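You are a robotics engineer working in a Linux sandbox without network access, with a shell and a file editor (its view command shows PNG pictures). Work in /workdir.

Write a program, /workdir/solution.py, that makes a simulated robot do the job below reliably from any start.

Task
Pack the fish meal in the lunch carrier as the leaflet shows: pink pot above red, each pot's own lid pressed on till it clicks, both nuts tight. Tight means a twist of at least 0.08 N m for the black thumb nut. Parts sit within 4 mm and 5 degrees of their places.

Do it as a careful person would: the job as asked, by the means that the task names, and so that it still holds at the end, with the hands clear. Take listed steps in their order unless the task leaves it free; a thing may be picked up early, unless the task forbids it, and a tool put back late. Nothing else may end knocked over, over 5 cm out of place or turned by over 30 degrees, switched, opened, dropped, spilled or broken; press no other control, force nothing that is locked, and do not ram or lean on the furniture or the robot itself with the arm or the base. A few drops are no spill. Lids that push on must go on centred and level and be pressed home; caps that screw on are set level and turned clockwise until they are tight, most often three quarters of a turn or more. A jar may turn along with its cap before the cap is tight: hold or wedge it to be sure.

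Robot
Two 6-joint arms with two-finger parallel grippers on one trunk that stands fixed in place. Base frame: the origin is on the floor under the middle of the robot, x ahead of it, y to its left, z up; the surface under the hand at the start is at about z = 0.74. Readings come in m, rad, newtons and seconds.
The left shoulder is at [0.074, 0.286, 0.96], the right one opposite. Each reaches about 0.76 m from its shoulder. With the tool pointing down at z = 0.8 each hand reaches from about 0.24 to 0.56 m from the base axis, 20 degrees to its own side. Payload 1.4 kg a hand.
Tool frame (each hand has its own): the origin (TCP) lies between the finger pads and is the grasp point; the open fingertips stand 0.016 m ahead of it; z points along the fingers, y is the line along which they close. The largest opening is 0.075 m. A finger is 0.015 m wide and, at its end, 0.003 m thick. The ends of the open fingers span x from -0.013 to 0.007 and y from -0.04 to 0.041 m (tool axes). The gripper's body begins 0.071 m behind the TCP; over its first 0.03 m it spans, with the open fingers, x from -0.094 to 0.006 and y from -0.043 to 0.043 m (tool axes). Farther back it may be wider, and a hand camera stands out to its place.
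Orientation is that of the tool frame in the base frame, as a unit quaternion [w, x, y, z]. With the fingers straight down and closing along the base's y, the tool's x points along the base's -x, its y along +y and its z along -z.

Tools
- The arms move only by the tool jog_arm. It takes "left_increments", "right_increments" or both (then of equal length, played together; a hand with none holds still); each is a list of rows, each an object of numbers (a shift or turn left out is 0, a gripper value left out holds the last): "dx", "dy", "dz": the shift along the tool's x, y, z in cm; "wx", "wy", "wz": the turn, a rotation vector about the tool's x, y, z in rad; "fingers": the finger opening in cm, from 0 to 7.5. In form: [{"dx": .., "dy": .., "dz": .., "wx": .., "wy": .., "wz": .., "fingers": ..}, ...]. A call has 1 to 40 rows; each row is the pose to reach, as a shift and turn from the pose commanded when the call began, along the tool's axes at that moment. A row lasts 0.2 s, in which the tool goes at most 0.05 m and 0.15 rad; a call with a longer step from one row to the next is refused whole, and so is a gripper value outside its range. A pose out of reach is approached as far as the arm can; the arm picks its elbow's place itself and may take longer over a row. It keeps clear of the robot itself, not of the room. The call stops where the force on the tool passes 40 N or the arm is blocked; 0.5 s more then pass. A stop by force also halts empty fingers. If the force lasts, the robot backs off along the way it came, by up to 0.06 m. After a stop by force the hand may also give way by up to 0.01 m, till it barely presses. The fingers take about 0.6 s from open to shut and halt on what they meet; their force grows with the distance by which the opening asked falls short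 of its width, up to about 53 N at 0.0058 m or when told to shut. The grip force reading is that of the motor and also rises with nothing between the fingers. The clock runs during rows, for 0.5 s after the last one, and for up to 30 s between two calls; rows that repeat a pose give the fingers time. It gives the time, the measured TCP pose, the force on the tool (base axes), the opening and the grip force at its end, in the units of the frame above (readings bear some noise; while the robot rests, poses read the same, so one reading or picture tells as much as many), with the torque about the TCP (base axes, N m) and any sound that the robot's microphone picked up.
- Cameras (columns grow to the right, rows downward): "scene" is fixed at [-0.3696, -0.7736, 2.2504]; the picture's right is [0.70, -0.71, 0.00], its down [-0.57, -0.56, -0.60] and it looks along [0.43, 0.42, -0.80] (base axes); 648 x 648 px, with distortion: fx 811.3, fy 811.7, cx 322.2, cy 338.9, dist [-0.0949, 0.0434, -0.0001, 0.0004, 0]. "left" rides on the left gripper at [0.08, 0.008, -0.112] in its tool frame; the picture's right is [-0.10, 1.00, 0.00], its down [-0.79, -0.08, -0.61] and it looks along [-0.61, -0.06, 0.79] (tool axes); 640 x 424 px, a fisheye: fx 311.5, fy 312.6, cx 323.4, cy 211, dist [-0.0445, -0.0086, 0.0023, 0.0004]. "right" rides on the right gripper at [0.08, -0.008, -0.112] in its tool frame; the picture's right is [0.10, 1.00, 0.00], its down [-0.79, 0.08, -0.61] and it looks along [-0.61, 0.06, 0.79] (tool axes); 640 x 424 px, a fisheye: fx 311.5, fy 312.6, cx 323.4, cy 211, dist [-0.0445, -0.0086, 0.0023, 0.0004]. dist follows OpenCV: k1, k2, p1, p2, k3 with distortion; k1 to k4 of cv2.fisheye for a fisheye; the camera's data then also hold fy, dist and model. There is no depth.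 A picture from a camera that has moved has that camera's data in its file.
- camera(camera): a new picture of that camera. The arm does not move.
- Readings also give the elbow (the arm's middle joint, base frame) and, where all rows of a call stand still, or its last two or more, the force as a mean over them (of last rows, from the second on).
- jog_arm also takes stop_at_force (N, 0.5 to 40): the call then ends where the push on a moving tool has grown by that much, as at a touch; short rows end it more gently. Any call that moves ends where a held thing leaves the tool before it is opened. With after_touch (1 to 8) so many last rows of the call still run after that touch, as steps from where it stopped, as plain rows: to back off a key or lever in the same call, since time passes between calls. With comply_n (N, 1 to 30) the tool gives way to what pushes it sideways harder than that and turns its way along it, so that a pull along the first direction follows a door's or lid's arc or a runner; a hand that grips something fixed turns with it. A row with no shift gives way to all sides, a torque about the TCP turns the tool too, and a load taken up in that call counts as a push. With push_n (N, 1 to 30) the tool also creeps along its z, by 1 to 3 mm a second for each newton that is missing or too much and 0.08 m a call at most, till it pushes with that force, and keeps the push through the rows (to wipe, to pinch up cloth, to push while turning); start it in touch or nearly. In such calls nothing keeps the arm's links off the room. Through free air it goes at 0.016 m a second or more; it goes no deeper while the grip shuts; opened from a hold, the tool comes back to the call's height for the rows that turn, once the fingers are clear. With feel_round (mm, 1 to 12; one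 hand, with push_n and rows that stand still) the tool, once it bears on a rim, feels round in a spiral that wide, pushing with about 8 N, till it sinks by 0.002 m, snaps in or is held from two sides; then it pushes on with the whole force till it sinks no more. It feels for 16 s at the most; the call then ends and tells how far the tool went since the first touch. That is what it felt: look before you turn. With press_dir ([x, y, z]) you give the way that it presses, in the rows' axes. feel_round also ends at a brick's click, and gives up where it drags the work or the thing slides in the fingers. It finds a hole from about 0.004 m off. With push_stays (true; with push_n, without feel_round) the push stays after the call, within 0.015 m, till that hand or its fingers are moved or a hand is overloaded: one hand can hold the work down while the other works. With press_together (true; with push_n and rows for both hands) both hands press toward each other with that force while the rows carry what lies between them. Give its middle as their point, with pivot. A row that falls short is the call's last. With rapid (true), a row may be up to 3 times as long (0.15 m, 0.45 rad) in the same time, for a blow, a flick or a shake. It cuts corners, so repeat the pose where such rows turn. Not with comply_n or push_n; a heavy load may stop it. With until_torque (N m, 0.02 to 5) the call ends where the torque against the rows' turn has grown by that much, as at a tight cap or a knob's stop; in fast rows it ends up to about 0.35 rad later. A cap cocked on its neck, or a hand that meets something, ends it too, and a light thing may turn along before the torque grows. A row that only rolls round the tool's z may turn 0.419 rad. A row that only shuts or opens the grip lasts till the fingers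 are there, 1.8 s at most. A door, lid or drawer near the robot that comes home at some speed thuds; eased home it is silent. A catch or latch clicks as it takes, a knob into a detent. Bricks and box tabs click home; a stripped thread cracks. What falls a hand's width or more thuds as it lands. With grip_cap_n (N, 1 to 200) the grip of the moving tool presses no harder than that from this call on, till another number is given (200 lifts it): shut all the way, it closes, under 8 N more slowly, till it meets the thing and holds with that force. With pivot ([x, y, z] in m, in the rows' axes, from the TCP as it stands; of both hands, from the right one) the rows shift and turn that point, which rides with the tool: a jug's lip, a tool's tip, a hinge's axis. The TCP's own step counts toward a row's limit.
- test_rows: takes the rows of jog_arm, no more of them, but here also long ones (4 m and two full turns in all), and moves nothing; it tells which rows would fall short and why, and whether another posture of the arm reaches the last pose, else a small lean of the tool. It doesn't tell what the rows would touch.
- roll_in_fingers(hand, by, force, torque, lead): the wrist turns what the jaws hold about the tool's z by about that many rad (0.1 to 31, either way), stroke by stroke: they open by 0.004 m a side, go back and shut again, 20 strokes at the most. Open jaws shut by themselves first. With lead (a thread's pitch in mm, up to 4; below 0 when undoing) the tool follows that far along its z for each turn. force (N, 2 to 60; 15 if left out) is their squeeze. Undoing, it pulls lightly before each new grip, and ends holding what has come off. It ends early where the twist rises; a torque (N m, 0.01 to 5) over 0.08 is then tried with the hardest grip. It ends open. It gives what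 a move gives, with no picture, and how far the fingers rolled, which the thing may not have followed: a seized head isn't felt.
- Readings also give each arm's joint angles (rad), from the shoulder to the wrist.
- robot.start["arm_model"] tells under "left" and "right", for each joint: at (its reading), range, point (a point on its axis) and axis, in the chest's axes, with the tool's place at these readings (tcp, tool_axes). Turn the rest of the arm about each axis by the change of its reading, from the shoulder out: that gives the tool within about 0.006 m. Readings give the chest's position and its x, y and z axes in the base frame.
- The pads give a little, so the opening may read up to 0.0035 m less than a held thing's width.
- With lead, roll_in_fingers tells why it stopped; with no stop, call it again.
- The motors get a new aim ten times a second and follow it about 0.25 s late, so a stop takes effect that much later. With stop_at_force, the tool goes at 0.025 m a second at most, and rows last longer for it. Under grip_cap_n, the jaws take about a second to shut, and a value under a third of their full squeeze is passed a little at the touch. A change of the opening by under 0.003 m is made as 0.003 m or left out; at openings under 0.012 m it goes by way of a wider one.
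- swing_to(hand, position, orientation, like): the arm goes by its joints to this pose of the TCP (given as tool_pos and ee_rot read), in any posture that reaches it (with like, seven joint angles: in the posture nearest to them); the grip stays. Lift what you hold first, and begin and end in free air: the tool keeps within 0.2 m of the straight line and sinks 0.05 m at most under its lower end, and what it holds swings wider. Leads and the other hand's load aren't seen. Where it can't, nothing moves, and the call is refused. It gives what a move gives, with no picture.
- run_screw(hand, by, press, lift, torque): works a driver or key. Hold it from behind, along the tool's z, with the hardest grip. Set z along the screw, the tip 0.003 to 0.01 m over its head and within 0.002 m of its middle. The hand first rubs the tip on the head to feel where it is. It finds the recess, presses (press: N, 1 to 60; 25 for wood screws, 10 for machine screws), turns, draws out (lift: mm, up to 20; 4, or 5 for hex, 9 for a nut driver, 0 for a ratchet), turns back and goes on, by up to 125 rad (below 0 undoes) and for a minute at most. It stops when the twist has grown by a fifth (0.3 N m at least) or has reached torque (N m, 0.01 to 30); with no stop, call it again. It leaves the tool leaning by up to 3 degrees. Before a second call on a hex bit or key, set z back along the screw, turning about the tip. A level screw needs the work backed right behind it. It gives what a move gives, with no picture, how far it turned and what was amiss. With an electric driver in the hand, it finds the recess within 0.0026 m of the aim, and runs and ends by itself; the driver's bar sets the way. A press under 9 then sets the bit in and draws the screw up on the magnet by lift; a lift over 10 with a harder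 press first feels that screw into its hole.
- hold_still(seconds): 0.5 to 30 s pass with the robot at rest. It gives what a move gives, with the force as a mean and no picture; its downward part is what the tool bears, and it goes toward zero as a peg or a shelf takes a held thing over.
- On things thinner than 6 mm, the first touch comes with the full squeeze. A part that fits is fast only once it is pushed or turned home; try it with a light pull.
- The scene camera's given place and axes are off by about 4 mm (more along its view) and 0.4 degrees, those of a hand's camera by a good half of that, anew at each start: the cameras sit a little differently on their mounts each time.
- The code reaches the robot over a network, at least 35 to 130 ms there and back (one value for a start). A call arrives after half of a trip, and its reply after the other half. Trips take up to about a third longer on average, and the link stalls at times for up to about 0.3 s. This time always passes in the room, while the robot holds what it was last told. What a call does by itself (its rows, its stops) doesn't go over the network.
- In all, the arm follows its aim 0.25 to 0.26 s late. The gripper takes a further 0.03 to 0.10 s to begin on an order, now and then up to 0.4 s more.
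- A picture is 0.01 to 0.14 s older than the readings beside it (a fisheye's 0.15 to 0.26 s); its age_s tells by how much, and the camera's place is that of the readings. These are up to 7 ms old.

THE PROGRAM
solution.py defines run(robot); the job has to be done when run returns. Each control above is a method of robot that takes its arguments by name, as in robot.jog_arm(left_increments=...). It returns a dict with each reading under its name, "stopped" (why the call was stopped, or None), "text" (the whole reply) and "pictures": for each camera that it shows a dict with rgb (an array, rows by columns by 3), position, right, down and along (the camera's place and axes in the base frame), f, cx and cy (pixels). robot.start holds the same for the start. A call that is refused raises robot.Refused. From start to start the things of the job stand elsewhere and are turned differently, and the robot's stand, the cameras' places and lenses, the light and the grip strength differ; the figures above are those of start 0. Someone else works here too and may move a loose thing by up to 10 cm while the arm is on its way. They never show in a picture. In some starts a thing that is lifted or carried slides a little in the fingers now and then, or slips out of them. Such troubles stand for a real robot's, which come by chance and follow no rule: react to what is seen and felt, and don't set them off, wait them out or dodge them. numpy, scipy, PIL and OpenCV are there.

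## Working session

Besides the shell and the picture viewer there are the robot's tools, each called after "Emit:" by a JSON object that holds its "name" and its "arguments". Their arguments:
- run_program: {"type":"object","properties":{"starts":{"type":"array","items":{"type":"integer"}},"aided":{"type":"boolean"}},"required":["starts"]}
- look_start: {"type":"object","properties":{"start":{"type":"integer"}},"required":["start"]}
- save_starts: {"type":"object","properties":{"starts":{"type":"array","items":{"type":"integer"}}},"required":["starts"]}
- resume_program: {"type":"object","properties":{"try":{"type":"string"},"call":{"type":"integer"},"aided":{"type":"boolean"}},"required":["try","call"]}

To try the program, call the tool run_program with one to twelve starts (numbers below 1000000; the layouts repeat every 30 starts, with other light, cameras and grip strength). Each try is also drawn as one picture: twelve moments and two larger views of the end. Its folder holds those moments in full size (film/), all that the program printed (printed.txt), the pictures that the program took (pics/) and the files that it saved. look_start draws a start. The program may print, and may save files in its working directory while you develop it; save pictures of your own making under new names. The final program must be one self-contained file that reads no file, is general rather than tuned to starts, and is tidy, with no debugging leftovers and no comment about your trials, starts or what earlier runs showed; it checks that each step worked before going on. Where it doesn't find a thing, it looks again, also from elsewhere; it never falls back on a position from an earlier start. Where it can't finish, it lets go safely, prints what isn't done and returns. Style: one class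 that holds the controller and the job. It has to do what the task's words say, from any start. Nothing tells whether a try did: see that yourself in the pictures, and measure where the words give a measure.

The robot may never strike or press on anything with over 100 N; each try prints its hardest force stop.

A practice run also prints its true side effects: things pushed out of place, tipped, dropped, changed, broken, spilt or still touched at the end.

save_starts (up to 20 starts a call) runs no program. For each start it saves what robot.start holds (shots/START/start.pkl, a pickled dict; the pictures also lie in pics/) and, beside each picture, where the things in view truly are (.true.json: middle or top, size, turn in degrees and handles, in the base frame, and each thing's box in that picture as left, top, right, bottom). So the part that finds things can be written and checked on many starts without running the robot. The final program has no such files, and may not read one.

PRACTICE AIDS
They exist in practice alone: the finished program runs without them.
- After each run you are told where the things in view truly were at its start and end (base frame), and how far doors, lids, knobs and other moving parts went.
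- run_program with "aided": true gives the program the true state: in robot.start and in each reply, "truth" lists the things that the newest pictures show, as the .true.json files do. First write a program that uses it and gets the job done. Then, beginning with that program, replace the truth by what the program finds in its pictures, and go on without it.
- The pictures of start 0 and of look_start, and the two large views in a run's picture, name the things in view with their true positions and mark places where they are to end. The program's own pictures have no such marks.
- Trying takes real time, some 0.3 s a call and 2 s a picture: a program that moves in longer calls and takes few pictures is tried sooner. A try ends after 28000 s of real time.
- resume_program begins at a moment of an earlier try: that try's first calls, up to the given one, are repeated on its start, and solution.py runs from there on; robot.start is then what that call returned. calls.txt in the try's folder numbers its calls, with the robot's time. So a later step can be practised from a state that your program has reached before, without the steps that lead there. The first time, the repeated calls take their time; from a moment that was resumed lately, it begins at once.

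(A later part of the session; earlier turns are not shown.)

```bash
cd /workdir && ls && wc -l parts/*.py packer.py solution.py && cat build.sh && cat solution.py
```

```text
__pycache__
align.py
ba.py
base.py
build.sh
caltest.py
devrun.py
dv.py
ed.py
exp.py
exp2.py
fitkin.py
fitkin2.py
fitkin3.py
fric.py
geo.py
geo2.py
kin.py
lv.sh
mock.py
mont.py
packer.py
parts
pics
plot.py
pose0.py
rp.py
runs
shots
solution.py
start0
t1.py
t10.py
t11.py
t12.py
t13.py
t14.py
t15.py
t16.py
t17.py
t18.py
t19.py
t2.py
t20.py
t21.py
t22.py
t23.py
t24.py
t25.py
t26.py
t27.py
t28.py
t29.py
t3.py
t30.py
t31.py
t32.py
t33.py
t34.py
t35.py
t36.py
t37.py
t38.py
t39.py
t4.py
t40.py
t41.py
t42.py
t43.py
t44.py
t45.py
t46.py
t47.py
t5.py
t6.py
t7.py
t8.py
t9.py
tmp
vis.py
   164 parts/a_geo.py
   115 parts/b_shapes.py
   248 parts/c_vision.py
   267 parts/d_find.py
   199 parts/e_reach.py
   689 parts/f_job.py
  1682 packer.py
     3 solution.py
  3367 total
cd /workdir; cat parts/[a-z]_*.py > packer.py
import sys; sys.path.insert(0,'/workdir')
import devrun
def run(robot): devrun.main(robot)
```

```bash
cd /workdir && sh build.sh && cat parts/a_geo.py parts/b_shapes.py parts/c_vision.py
```

```text
"""Packs a lunch carrier with two arms, guided by the hand cameras.

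Poses are 4 x 4 matrices in the base frame. A twist is (shift, turn) about the base origin.
"""
from collections import Counter
from itertools import combinations, product
from types import SimpleNamespace

import cv2
import numpy as np
from scipy.spatial.transform import Rotation

MM = 0.001
DEG = np.pi / 180
UP = np.array([0.0, 0.0, 1.0])
SIDE = {"left": 1, "right": -1}


# ---------------------------------------------------------------- poses

def skew(v):
    return np.array([[0, -v[2], v[1]], [v[2], 0, -v[0]], [-v[1], v[0], 0]])


def screw(twist):
    """The motion that a twist makes in unit time."""
    angle = np.linalg.norm(twist[3:]) + 1e-7
    k = skew(twist[3:]) / angle
    sine, versine = np.sin(angle), 2 * np.sin(angle / 2) ** 2
    drift = np.eye(3) + versine / angle * k + (1 - sine / angle) * k @ k
    return pose_of(drift @ twist[:3], np.eye(3) + sine * k + versine * k @ k)


def pose_of(position, axes=np.eye(3)):
    pose = np.eye(4)
    pose[:3, :3], pose[:3, 3] = axes, position
    return pose


def turn(axis, angle):
    """A turn about the x (0), y (1) or z (2) axis."""
    pose, i, j = np.eye(4), (axis + 1) % 3, (axis + 2) % 3
    pose[i, i] = pose[j, j] = np.cos(angle)
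    pose[j, i] = np.sin(angle)
    pose[i, j] = -pose[j, i]
    return pose


def shift(x=0.0, y=0.0, z=0.0):
    return pose_of([x, y, z])


def inverse(pose):
    return pose_of(-pose[:3, 3] @ pose[:3, :3], pose[:3, :3].T)


def apply(pose, points):
    return np.asarray(points) @ pose[:3, :3].T + pose[:3, 3]


def rotvec(pose):
    return Rotation.from_matrix(pose[:3, :3]).as_rotvec()


def yaw_of(pose):
    return np.arctan2(pose[1, 0], pose[0, 0])


def tilt_of(pose):
    return np.arccos(np.clip(pose[2, 2], -1, 1))


def upright(position, yaw=0.0):
    return pose_of(position) @ turn(2, yaw)


def wrap(angle, period=2 * np.pi):
    return (angle + period / 2) % period - period / 2


def apart(a, b):
    """Distance of two poses as seen from above."""
    return np.linalg.norm(a[:2, 3] - b[:2, 3])


def about(point):
    """The twists of three shifts and three turns about a point, as columns."""
    return np.block([[np.eye(3), skew(point)], [np.zeros((3, 3)), np.eye(3)]])


def pointing(heading, pitch, lean=0.0):
    """The tool pointing down, tipped toward a heading and leaning to one side."""
    return turn(2, heading) @ turn(0, lean) @ turn(1, np.pi - pitch)


# ---------------------------------------------------------------- the arms

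JOINT_LOW = np.array([-2.583, -1.536, 0.3, -1.536, 0.035, -2.059])
JOINT_HIGH = np.array([3.019, 2.059, 3.054, 1.536, 3.107, 2.059])
JOINT_STIFFNESS = np.array([80.0, 80.0, 80.0, 15.0, 10.0, 10.0])
JOINT_ERROR = np.array([0.5, 0.4, 0.5, 3.0, 2.5, 3.0]) * DEG
JOINT_PLAY = np.array([0.1, 0.1, 0.12, 0.17, 0.14, 0.12]) * DEG
UPPER_ARM, FOREARM, WRIST = 0.264, (0.245, 0.06), 0.074


def shoulder(hand):
    return np.array([0.06, 0.3 * SIDE[hand], 0.96])


def forward(hand, q):
    """The tool's pose at these joint angles, and the twist of each joint."""
    s = SIDE[hand]
    links = ((shoulder(hand), 2, -s, q[0]), ((0.02, 0, 0), 1, 1, q[1]),
             ((0, 0, UPPER_ARM), 1, 1, q[2] - np.pi / 2), ((FOREARM[0], 0, FOREARM[1]), 1, 1, q[3]),
             ((WRIST, 0, 0), 2, s, q[4] - np.pi / 2), ((0, 0, 0), 0, -s, q[5]))
    pose, twists = np.eye(4), np.empty((6, 6))
    for i, (offset, axis, sign, angle) in enumerate(links):
        pose = pose @ pose_of(offset) @ turn(axis, sign * angle)
        twists[3:, i] = sign * pose[:3, axis]
        twists[:3, i] = skew(pose[:3, 3]) @ twists[3:, i]
    return pose @ shift(0.1663, 0, -0.044) @ turn(1, np.pi / 2), twists


def backward(hand, pose):
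    """The joint angles for a pose of the tool, or None if it is out of reach."""
    s = SIDE[hand]
    wrist = apply(pose, (-0.044, 0, -0.1663)) - shoulder(hand)
    azimuth = np.arctan2(wrist[1], wrist[0])
    rest = turn(2, -azimuth) @ pose @ turn(1, -np.pi / 2)
    yaw = np.arcsin(np.clip(rest[1, 0], -1, 1))
    pitch = wrap(np.arctan2(-rest[2, 0], rest[0, 0]) - np.pi / 2) + np.pi / 2
    rest = turn(2, -yaw) @ turn(1, -pitch) @ rest
    out, up = np.hypot(*wrist[:2]) - 0.02 - WRIST * np.cos(pitch), wrist[2] + WRIST * np.sin(pitch)
    forearm = np.hypot(*FOREARM)
    cosine = (out ** 2 + up ** 2 - UPPER_ARM ** 2 - forearm ** 2) / (2 * UPPER_ARM * forearm)
    if abs(cosine) > 1:
        return None
    bend = np.arccos(cosine)
    lift = np.arctan2(out, up) - np.arctan2(forearm * np.sin(bend), UPPER_ARM + forearm * cosine)
    elbow = bend + np.arctan2(FOREARM[1], FOREARM[0])
    return np.array([-s * azimuth, lift, elbow, pitch - lift - elbow + np.pi / 2,
                     np.pi / 2 + s * yaw, -s * np.arctan2(rest[2, 1], rest[1, 1])])


def placed(arm, q):
    """Where the tool truly is at these joint readings."""
    return shift(*arm.fix[6:9]) @ forward(arm.hand, q + arm.fix[:6])[0]


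def angles_for(arm, pose):
    q = backward(arm.hand, shift(*-arm.fix[6:9]) @ pose)
    return None if q is None else q - arm.fix[:6]


def slack(arm, pose):
    """How far the joints stay from their stops at a pose; below 0 if it is out of reach."""
    q = angles_for(arm, pose)
    return -1.0 if q is None else min((q - JOINT_LOW).min(), (JOINT_HIGH - q).min())


def camera_mount(hand):
    axes = Rotation.from_euler("ZYX", [90 + 5.6 * SIDE[hand], 0, -37.73], degrees=True).as_matrix()
    return pose_of([0.0795, 0.0078 * SIDE[hand], -0.1114], axes)


# ---------------------------------------------------------------- the parts

TABLE, TRAY, TRAY_SIZE = 0.740, 0.744, (0.34, 0.29)
ROD_X, ROD_TOP, EAR_Z, RING_Y, TIER_STEP, NEST = 0.072, 0.187, 0.0365, 0.0285, 0.046, 0.004
# Name, hue (degrees) and saturation; a pot's filling looks a little different from its lid.
TINTS = (("red", 2, 0.76), ("red", 16, 0.8), ("yellow", 44, 0.83), ("green", 127, 0.6), ("green", 92, 0.57),
         ("pink", 334, 0.5), ("pink", 338, 0.3), ("tray", 153, 0.32), ("table", 38, 0.19))
FISH = ("red", "yellow")
BEAD = 2


def drum(radius, low, high, bore=0.0, x=0.0, y=0.0, drawn=True):
    """An upright cylinder or tube, given in mm: base, axis, length, radius, bore, its kind of edges."""
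    return [x * MM, y * MM, low * MM, 0, 0, 1, (high - low) * MM, radius * MM, bore * MM, drawn]


def shape(drums, rim, height, weight, corners=(), round_=True):
    """A kind of part: cylinders, its plainest rim (radius, level) and a mirrored path of edges, in mm."""
    paths = [np.array(corners) * MM * (i, j, 1) for i in (1, -1) for j in (1, -1) if corners]
    return SimpleNamespace(drums=np.array(drums).reshape(-1, 10), radius=rim[0] * MM, level=rim[1] * MM,
                           height=height * MM, weight=weight, round=round_,
                           edges=[pair for path in paths for pair in zip(path, path[1:])])


TIER = ([drum(60.1, 4, 49, 59.35), drum(61, 48, 50, 59, drawn=BEAD), drum(58, 0, 4, drawn=False)]
        + [drum(9, 36.5, 42.5, 4.1, x) for x in (-72, 72)])
SHAPES = {
    "frame": shape([drum(63, 7.9, 8), drum(62.8, 0, 7.9, drawn=False)]
                   + [drum(2.65, *ends, x=x) for x in (-72, 72) for ends in ((8, 178), (178, 186.5))],
                   (63, 8), 187, 2.0, [(62, 11, 8), (81, 11, 8), (81, 0, 8)], False),
    "rice tier": shape(TIER + [drum(59.6, 0, 30, drawn=False)], (60, 50), 50, 4.3, round_=False),
    "cup tier": shape(TIER + [drum(27.7, 4, 11, 24.4, y=y) for y in (-28.5, 28.5)], (60, 50), 50, 1.8,
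                      round_=False),
    "pot": shape([drum(24.1, 1.5, 31.8, 22.1), drum(22.2, 2, 23.8)], (23.5, 32), 32, 0.3),
    "lid": shape([drum(27.1, 0, 8.3)], (27.1, 8.3), 10, 0.1),
    "cover": shape([drum(61.6, 5.5, 6), drum(60, 2, 6, drawn=False), drum(11.8, 7, 21)], (61.6, 6), 21, 1.0),
    "handle": shape([drum(11, 0, 4, 4, x, drawn=False) for x in (-72, 72)]
                    + [drum(11, 0, 4, x=x, drawn=False) for x in range(-56, 57, 14)]
                    + [drum(4.1, 3.5, 4, x=x) for x in (-72, 72)]
                    + [drum(2.6, 4, 30, x=x) for x in (-45, 45)]
                    + [[-0.027, 0, 0.036, 1, 0, 0, 0.054, 0.007, 0, True]], (11, 4), 43, 1.0,
                    [(0, 11, 4), (83, 11, 4), (83, 0, 4)], False),
    "nut": shape([drum(12.5, 5.4, 15), drum(3.1, 14.5, 15), drum(6.5, 0, 5.4)], (12.6, 14), 15, 0.1),
}
PARTS = ([("frame", None), ("rice tier", None), ("cup tier", None), ("cup tier", None), ("cover", None),
          ("handle", None)] + list(product(("pot", "lid"), ("red", "yellow", "green", "pink")))
         + [("nut", "black")] * 2)


def name_of(kind, colour):
    return f"{colour} {kind}" if colour else kind


def new_thing(kind, pose, colour=None):
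    """A part on the table. It gets a seat once it is packed, and counts as lost when it isn't where it was."""
    return SimpleNamespace(identity=object(), kind=kind, shape=SHAPES[kind], pose=pose, colour=colour,
                           name=name_of(kind, colour), seat=None, lost=False, moved=False, home=pose, tried=[])


def drums_of(things):
    """The cylinders of these things in the base frame."""
    rows = [np.c_[apply(t.pose, t.shape.drums[:, :3]), t.shape.drums[:, 3:6] @ t.pose[:3, :3].T,
                  t.shape.drums[:, 6:]] for t in things]
    return np.concatenate(rows + [np.empty((0, 10))])


def split(vectors, drums):
    """The parts of vectors (points by drums by 3) along and across the drums' axes."""
    along = (vectors * drums[:, 3:6]).sum(-1)
    return along, vectors - along[..., None] * drums[:, 3:6]


def hidden(points, eye, drums, slack=0.3 * MM):
    """Tells which points the drums hide from the eye."""
    height, offset = split(points[:, None] - drums[:, :3], drums)
    rise, run = split((eye - points)[:, None], drums)
    a, b, c = (run * run).sum(-1) + 1e-12, (run * offset).sum(-1), (offset * offset).sum(-1)

    def inside(radius):
        half = np.sqrt(np.maximum(b * b - a * (c - radius ** 2), 0))
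        return (-b - half) / a, (-b + half) / a

    ends = np.sort(np.stack([slack - height, drums[:, 6] - slack - height]) / (rise + 1e-12), axis=0)
    (enter, leave), (bore_in, bore_out) = inside(drums[:, 7] - slack), inside(drums[:, 8] + slack)
    enter, leave = np.maximum(np.maximum(enter, ends[0]), 0), np.minimum(np.minimum(leave, ends[1]), 1)
    return ((enter < leave) & ((enter < bore_in) | (leave > bore_out)) & (drums[:, 6] > 2 * slack)).any(1)


def distances(points, drums):
    """How far each point is from each drum; below 0 inside it."""
    height, offset = split(points[:, None] - drums[:, :3], drums)
    radius = np.linalg.norm(offset, axis=-1)
    sideways = np.maximum(radius - drums[:, 7], np.where(drums[:, 8] > 0, drums[:, 8] - radius, -1))
    endways = np.maximum(-height, height - drums[:, 6])
    return np.hypot(np.maximum(sideways, 0), np.maximum(endways, 0)) + np.minimum(np.maximum(sideways, endways), 0)


def room_between(a, b):
    """The gap between two things as seen from above."""
    one, two = drums_of([a]), drums_of([b])
    return (np.linalg.norm(one[:, None, :2] - two[:, :2], axis=2) - one[:, None, 7] - two[:, 7]).min()


# Outline of a finger as its camera sees it, in mm: tool x, distance from the pad, tool z.
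FINGER_OUTLINE = ((-32.2, 0, -23.1), (-19.9, 0, -3.1), (-4.6, 0, 15.3), (5.6, 0.6, 16.5), (6.1, 2.8, 16.5),
                  (6.1, 5.6, 3.5), (6.1, 7, -7.5), (6.1, 12.8, -23.1), (6.1, 19.6, -39.1))


def finger_corners(opening, side):
    """The corners of one wedge-shaped finger in the tool's axes, from its tip back."""
    stations = ((16, -8, 3), (-4, -20, 7), (-24, -36, 13), (-58, -90, 24), (-71, -94, 24))
    return np.array([[(x, side * (opening / MM / 2 + y), z) for x, y in product((6, far), (0, thick))]
                     for z, far, thick in stations]) * MM


# ---------------------------------------------------------------- pictures

def to_pixels(view, points):
    local = apply(inverse(view.pose), points)
    radius = np.hypot(local[..., 0], local[..., 1]) + 1e-12
    angle = np.minimum(np.arctan2(radius, local[..., 2]), 1.5)
    bent = angle * np.polyval([*view.dist[::-1], 1], angle ** 2)
    return local[..., :2] * (bent / radius)[..., None] * view.focal + view.centre


def to_rays(view, pixels):
    """Unit rays in the camera's axes."""
    flat = (pixels - view.centre) / view.focal
    angle = bent = np.linalg.norm(flat, axis=-1) + 1e-12
    for _ in range(8):
        angle = bent / np.polyval([*view.dist[::-1], 1], angle ** 2)
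    return np.c_[flat * (np.sin(angle) / bent)[:, None], np.cos(angle)]


def sample(image, pixels, method=cv2.INTER_LINEAR):
    return cv2.remap(image, pixels.astype(np.float32), None, method)


def edge_field(rgb):
    """Thin edges as vectors at twice their normal's angle, of length up to 1 whatever the contrast."""
    image = cv2.GaussianBlur(rgb.astype(np.float32), (0, 0), 0.8)
    dx, dy = cv2.Sobel(image, -1, 1, 0, scale=1 / 8), cv2.Sobel(image, -1, 0, 1, scale=1 / 8)
    field = np.dstack([(dx * dx - dy * dy).sum(2), (2 * dx * dy).sum(2)])
    slope = np.sqrt(np.linalg.norm(field, axis=2)) + 1e-3
    ridge = cv2.morphologyEx(slope, cv2.MORPH_TOPHAT, np.ones((5, 5))) ** 2
    return field * (ridge / slope ** 2 / (cv2.dilate(ridge, np.ones((3, 3))) + 16))[..., None]


def free_mask(view, hands):
    """Marks the pixels that neither the lens's rim nor one of the hands (pose, opening) covers."""
    mask = np.zeros(view.rgb.shape[:2], np.uint8)
    cv2.circle(mask, tuple(int(c) for c in view.centre), int(1.02 * view.focal[0]), 1, -1)
    mask[:3], mask[:, :3], mask[:, -3:], mask[335:] = 0, 0, 0, 0
    for tool, opening in hands:
        fingers = [finger_corners(opening, side) for side in (1, -1)]
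        lumps = [finger[i:i + 2].reshape(-1, 3) for finger in fingers for i in range(3)]
        if np.linalg.norm(apply(inverse(tool), view.pose[:3, 3])) > 0.17:
            lumps.append(np.array(list(product((-0.094, 0.1), (-0.045, 0.045), (-0.2, -0.09)))))
            lumps.append(np.array(list(product((-0.094, 0.006), (-0.045, 0.045), (-0.1, -0.055)))))
        for lump in lumps:
            if apply(inverse(view.pose) @ tool, lump)[:, 2].mean() > 0:
                hull = cv2.convexHull(to_pixels(view, apply(tool, lump)).astype(np.int32))
                cv2.fillConvexPoly(mask, hull, 0)
                cv2.polylines(mask, [hull], True, 0, 7)
    return mask


def curves_of(thing, view, spacing=4.0):
    """Yields the points and tangents of each edge of a thing, some pixels apart."""
    eye = view.pose[:3, 3]
    step = spacing * np.linalg.norm(thing.pose[:3, 3] - eye) / view.focal[0]

    def line(start, end):
        count = int(np.linalg.norm(end - start) / step) + 1
        return start + np.outer((np.arange(count) + 0.5) / count, end - start), np.tile(end - start, (count, 1))

    for row in drums_of([thing]):
        base, axis, (length, radius, bore, drawn) = row[:3], row[3:6], row[6:]
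        if not drawn:
            continue
        across = np.cross(axis, eye - base)
        distance = np.linalg.norm(across) + 1e-9
        across, toward = across / distance, np.cross(across, axis) / distance

        def ring(size, level):
            count = max(12, int(2 * np.pi * size / step))
            angles = np.arange(count)[:, None] * 2 * np.pi / count
            return (base + level * axis + size * (np.cos(angles) * toward + np.sin(angles) * across),
                    np.cos(angles) * across - np.sin(angles) * toward)

        if drawn == BEAD:
            points, tangents = ring((radius + bore) / 2, length / 2)
            normals = np.cross(tangents, eye - points)
            normals *= 0.52 * length / np.linalg.norm(normals, axis=1)[:, None]
            yield from ((points + normals, tangents), (points - normals, tangents))
            continue
        levels = (length, 0) if length > MM else (length,)
        yield from (ring(size, level) for level in levels for size in (radius, bore) if size)
        if distance > 1.2 * radius and length > MM:
            near = base + radius ** 2 / distance * toward
            side = radius * np.sqrt(1 - (radius / distance) ** 2) * across
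            flanks = line(near + side, near + side + length * axis), line(near - side + length * axis, near - side)
            yield tuple(np.concatenate(part) for part in zip(*flanks))
    for edge in thing.shape.edges:
        yield line(*apply(thing.pose, edge))


def outline(thing, view, drums):
    """The visible edge points of a thing: pixels, normals, and how the pixels follow a twist."""
    curves = list(curves_of(thing, view))
    points, tangents = (np.concatenate(part) for part in zip(*curves))
    curve = np.repeat(np.arange(len(curves)), [len(c[0]) for c in curves])
    pixels = to_pixels(view, points)
    seen = sample(view.mask, pixels[None], cv2.INTER_NEAREST)[0] > 0
    seen[seen] = ~hidden(points[seen], view.pose[:3, 3], drums)
    if seen.sum() < 8:
        return None
    points, pixels = points[seen], pixels[seen]
    slope = (to_pixels(view, points[:, None] + 1e-5 * np.eye(3)) - pixels[:, None]).transpose(0, 2, 1) / 1e-5
    along = np.einsum("nij,nj->ni", slope, tangents[seen])
    normals = along[:, ::-1] * (1, -1) / (np.linalg.norm(along, axis=1)[:, None] + 1e-12)
    return SimpleNamespace(thing=thing, view=view, pixels=pixels, normals=normals, curve=curve[seen],
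                           motion=np.concatenate([slope, np.cross(points[:, None], slope)], axis=2))


def edge_match(line, field, twists=np.zeros((1, 6))):
    """For each twist and each point of an outline, how well an edge of the picture lies on it."""
    moved = line.pixels + (twists @ line.motion.reshape(-1, 6).T).reshape(len(twists), -1, 2)
    x, y = line.normals.T
    found = sample(field, moved)
    return np.maximum(found[..., 0] * (x * x - y * y) + found[..., 1] * 2 * x * y, 0)


def edge_equations(line, reach):
    """Normal equations for the twist that lays an outline on the nearest edges within reach (pixels)."""
    steps = np.arange(-9, 10) * 0.5
    profile = line.pixels[:, None] + steps[:, None] * line.normals[:, None]
    sideways = line.normals[:, None, ::-1] * (1, -1)
    colours = sum(sample(line.view.smooth, profile + k * sideways, cv2.INTER_CUBIC) for k in (-1, 0, 1)) / 3
    slope = np.linalg.norm(colours[:, 2:] - colours[:, :-2], axis=2)
    before, peak, after = slope[:, :-2], slope[:, 1:-1], slope[:, 2:]
    offsets = steps[2:-2] + 0.25 * (after - before) / np.maximum(2 * peak - before - after, 1e-6)
    merit = ((peak >= before) & (peak >= after)) * peak ** 2 / (peak ** 2 + 30) / (1 + (offsets / reach) ** 2) ** 2
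    best = np.arange(len(merit)), merit.argmax(1)
    counts = np.bincount(line.curve)
    weight = merit[best] / 0.35 ** 2 / np.sqrt(1 + counts[line.curve] / 5)
    rows = np.c_[np.einsum("ni,nij->nj", line.normals, line.motion), np.eye(len(counts))[line.curve]]
    matrix = rows.T @ (rows * weight[:, None]) + np.diag([0] * 6 + [1 / 0.3 ** 2] * len(counts))
    vector = rows.T @ (weight * np.clip(offsets[best], -4, 4))
    # Each edge may look a little too wide or too narrow; these unknowns are eliminated.
    gain = matrix[:6, 6:] / np.diag(matrix)[6:]
    return matrix[:6, :6] - gain @ matrix[6:, :6], vector[:6] - gain @ vector[6:]


def new_fit(views, things, blocks, scenery=()):
    """Unknown small motions of things and cameras, in blocks: (spreads, [(thing or view, its twists)])."""
    ends = np.cumsum([len(sigma) for sigma, _ in blocks])
    fit = SimpleNamespace(views=views, things=things, scenery=list(scenery), values=np.zeros(ends[-1]),
                          spread=np.concatenate([sigma for sigma, _ in blocks]),
                          parts=[slice(end - len(sigma), end) for end, (sigma, _) in zip(ends, blocks)],
                          basis={id(node): np.zeros((6, ends[-1])) for node in views + things})
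    for part, (_, members) in zip(fit.parts, blocks):
        for node, twists in members:
            fit.basis[id(node)][:, part] = twists
    return fit


def relative(fit, a, b):
    return fit.basis[id(a)] - fit.basis[id(b)]


def outlines(fit, views, part=slice(None)):
    drums = drums_of(fit.things + fit.scenery)
    lines = (outline(t, v, drums) for t in fit.things for v in views if relative(fit, t, v)[:, part].any())
    return [line for line in lines if line]


def advance(fit, step):
    fit.values += step
    for node in fit.views + fit.things:
        node.pose = screw(fit.basis[id(node)] @ step) @ node.pose


def search(fit, index, views, gain=0.0):
    """Tries many values for one block, ever closer round those that suit these views best, and takes the best
    if it betters the match by some share. Most trials keep a few of the edges where they lie, so that they
    follow narrow valleys of the match."""
    part, random = fit.parts[index], np.random.default_rng(0)
    lines, sigma = outlines(fit, views, part), fit.spread[part]
    bases = [relative(fit, line.thing, line.view)[:, part] * sigma for line in lines]
    holds = [np.zeros((len(sigma), len(sigma)))]
    for line, basis in zip(lines, bases):
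        rows = np.einsum("ni,nij->nj", line.normals, line.motion) @ basis
        holds += [rows[line.curve == c].T @ rows[line.curve == c] / 5 for c in np.unique(line.curve)]
    elite, holds = np.zeros((1, len(sigma))), np.array(holds)

    def noise(scale):
        kept = random.integers(len(holds), size=random.integers(4))
        stiffness = np.eye(len(sigma)) / scale ** 2 + holds[kept].sum(0)
        return random.normal(size=(25, len(sigma))) @ np.linalg.inv(np.linalg.cholesky(stiffness))

    def scores(trials, blur):
        total = -0.35 * ((trials + fit.values[part] / sigma) ** 2).sum(1)
        for line, basis in zip(lines, bases):
            weight = (1 + blur) / np.sqrt(1 + np.bincount(line.curve)[line.curve] / 20)
            total += edge_match(line, line.view.edges[blur], trials @ basis.T) @ weight
        return total

    for count, scale, blur in ((60, 1, 1), (40, 1, 1), (30, 0.4, 1), (30, 0.4, 0), (20, 0.1, 0)):
        steps = np.concatenate([noise(scale) for _ in range(count)])
        trials = np.r_[elite, elite[random.integers(len(elite), size=len(steps))] + steps]
        elite = trials[np.argsort(-scores(trials, blur))[:20]]
    before, after = scores(np.array([0 * sigma, elite[0]]), 0)
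    if after > before + gain * abs(before):
        step = np.zeros(len(fit.spread))
        step[part] = elite[0] * sigma
        advance(fit, step)


def polish(fit, reach, extra=()):
    """One Gauss-Newton step; extra holds further equations (node, node, matrix, vector)."""
    matrix, vector = np.diag(fit.spread ** -2), -fit.values / fit.spread ** 2
    terms = [(line.thing, line.view, *edge_equations(line, reach)) for line in outlines(fit, fit.views)]
    for a, b, local_matrix, local_vector in terms + list(extra):
        basis = relative(fit, a, b)
        matrix += basis.T @ local_matrix @ basis
        vector += basis.T @ local_vector
    advance(fit, np.linalg.solve(matrix, vector))


# The support that a thing needs to count as found, and as still being where it is expected.
SEEN, FAINT = 0.24, 0.16


def support(group, views, things):
    """The share of some things' outlines that the views bear out."""
    drums = drums_of(things)
    lines = [line for line in (outline(thing, view, drums) for thing in group for view in views) if line]
    return sum(edge_match(line, line.view.edges[0]).sum() for line in lines) / (
        sum(len(line.pixels) for line in lines) + 10)


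def spread(across, height, tilt, yaw):
    """The spread of a pose, from mm and degrees."""
    return np.array([across * MM, across * MM, height * MM, tilt * DEG, tilt * DEG, yaw * DEG])


def block(sigma, *nodes):
    """Unknowns that move some things or a view as one body."""
    centre = nodes[0].pose[:3, 3] + (nodes[0].shape.height / 2 * UP if hasattr(nodes[0], "shape") else 0)
    return sigma, [(node, about(centre)) for node in nodes]


def new_view(picture, pose, hands):
    view = SimpleNamespace(rgb=picture["rgb"], pose=pose, focal=np.array([picture["f"], picture["fy"]]),
                           centre=np.array([picture["cx"], picture["cy"]]), dist=np.array(picture["dist"][:4]))
    field = edge_field(view.rgb)
    view.edges = field, cv2.GaussianBlur(field, (0, 0), 1.5)
    view.smooth = cv2.GaussianBlur(view.rgb.astype(np.float32), (0, 0), 0.5)
    view.mask = free_mask(view, hands)
    return view
```

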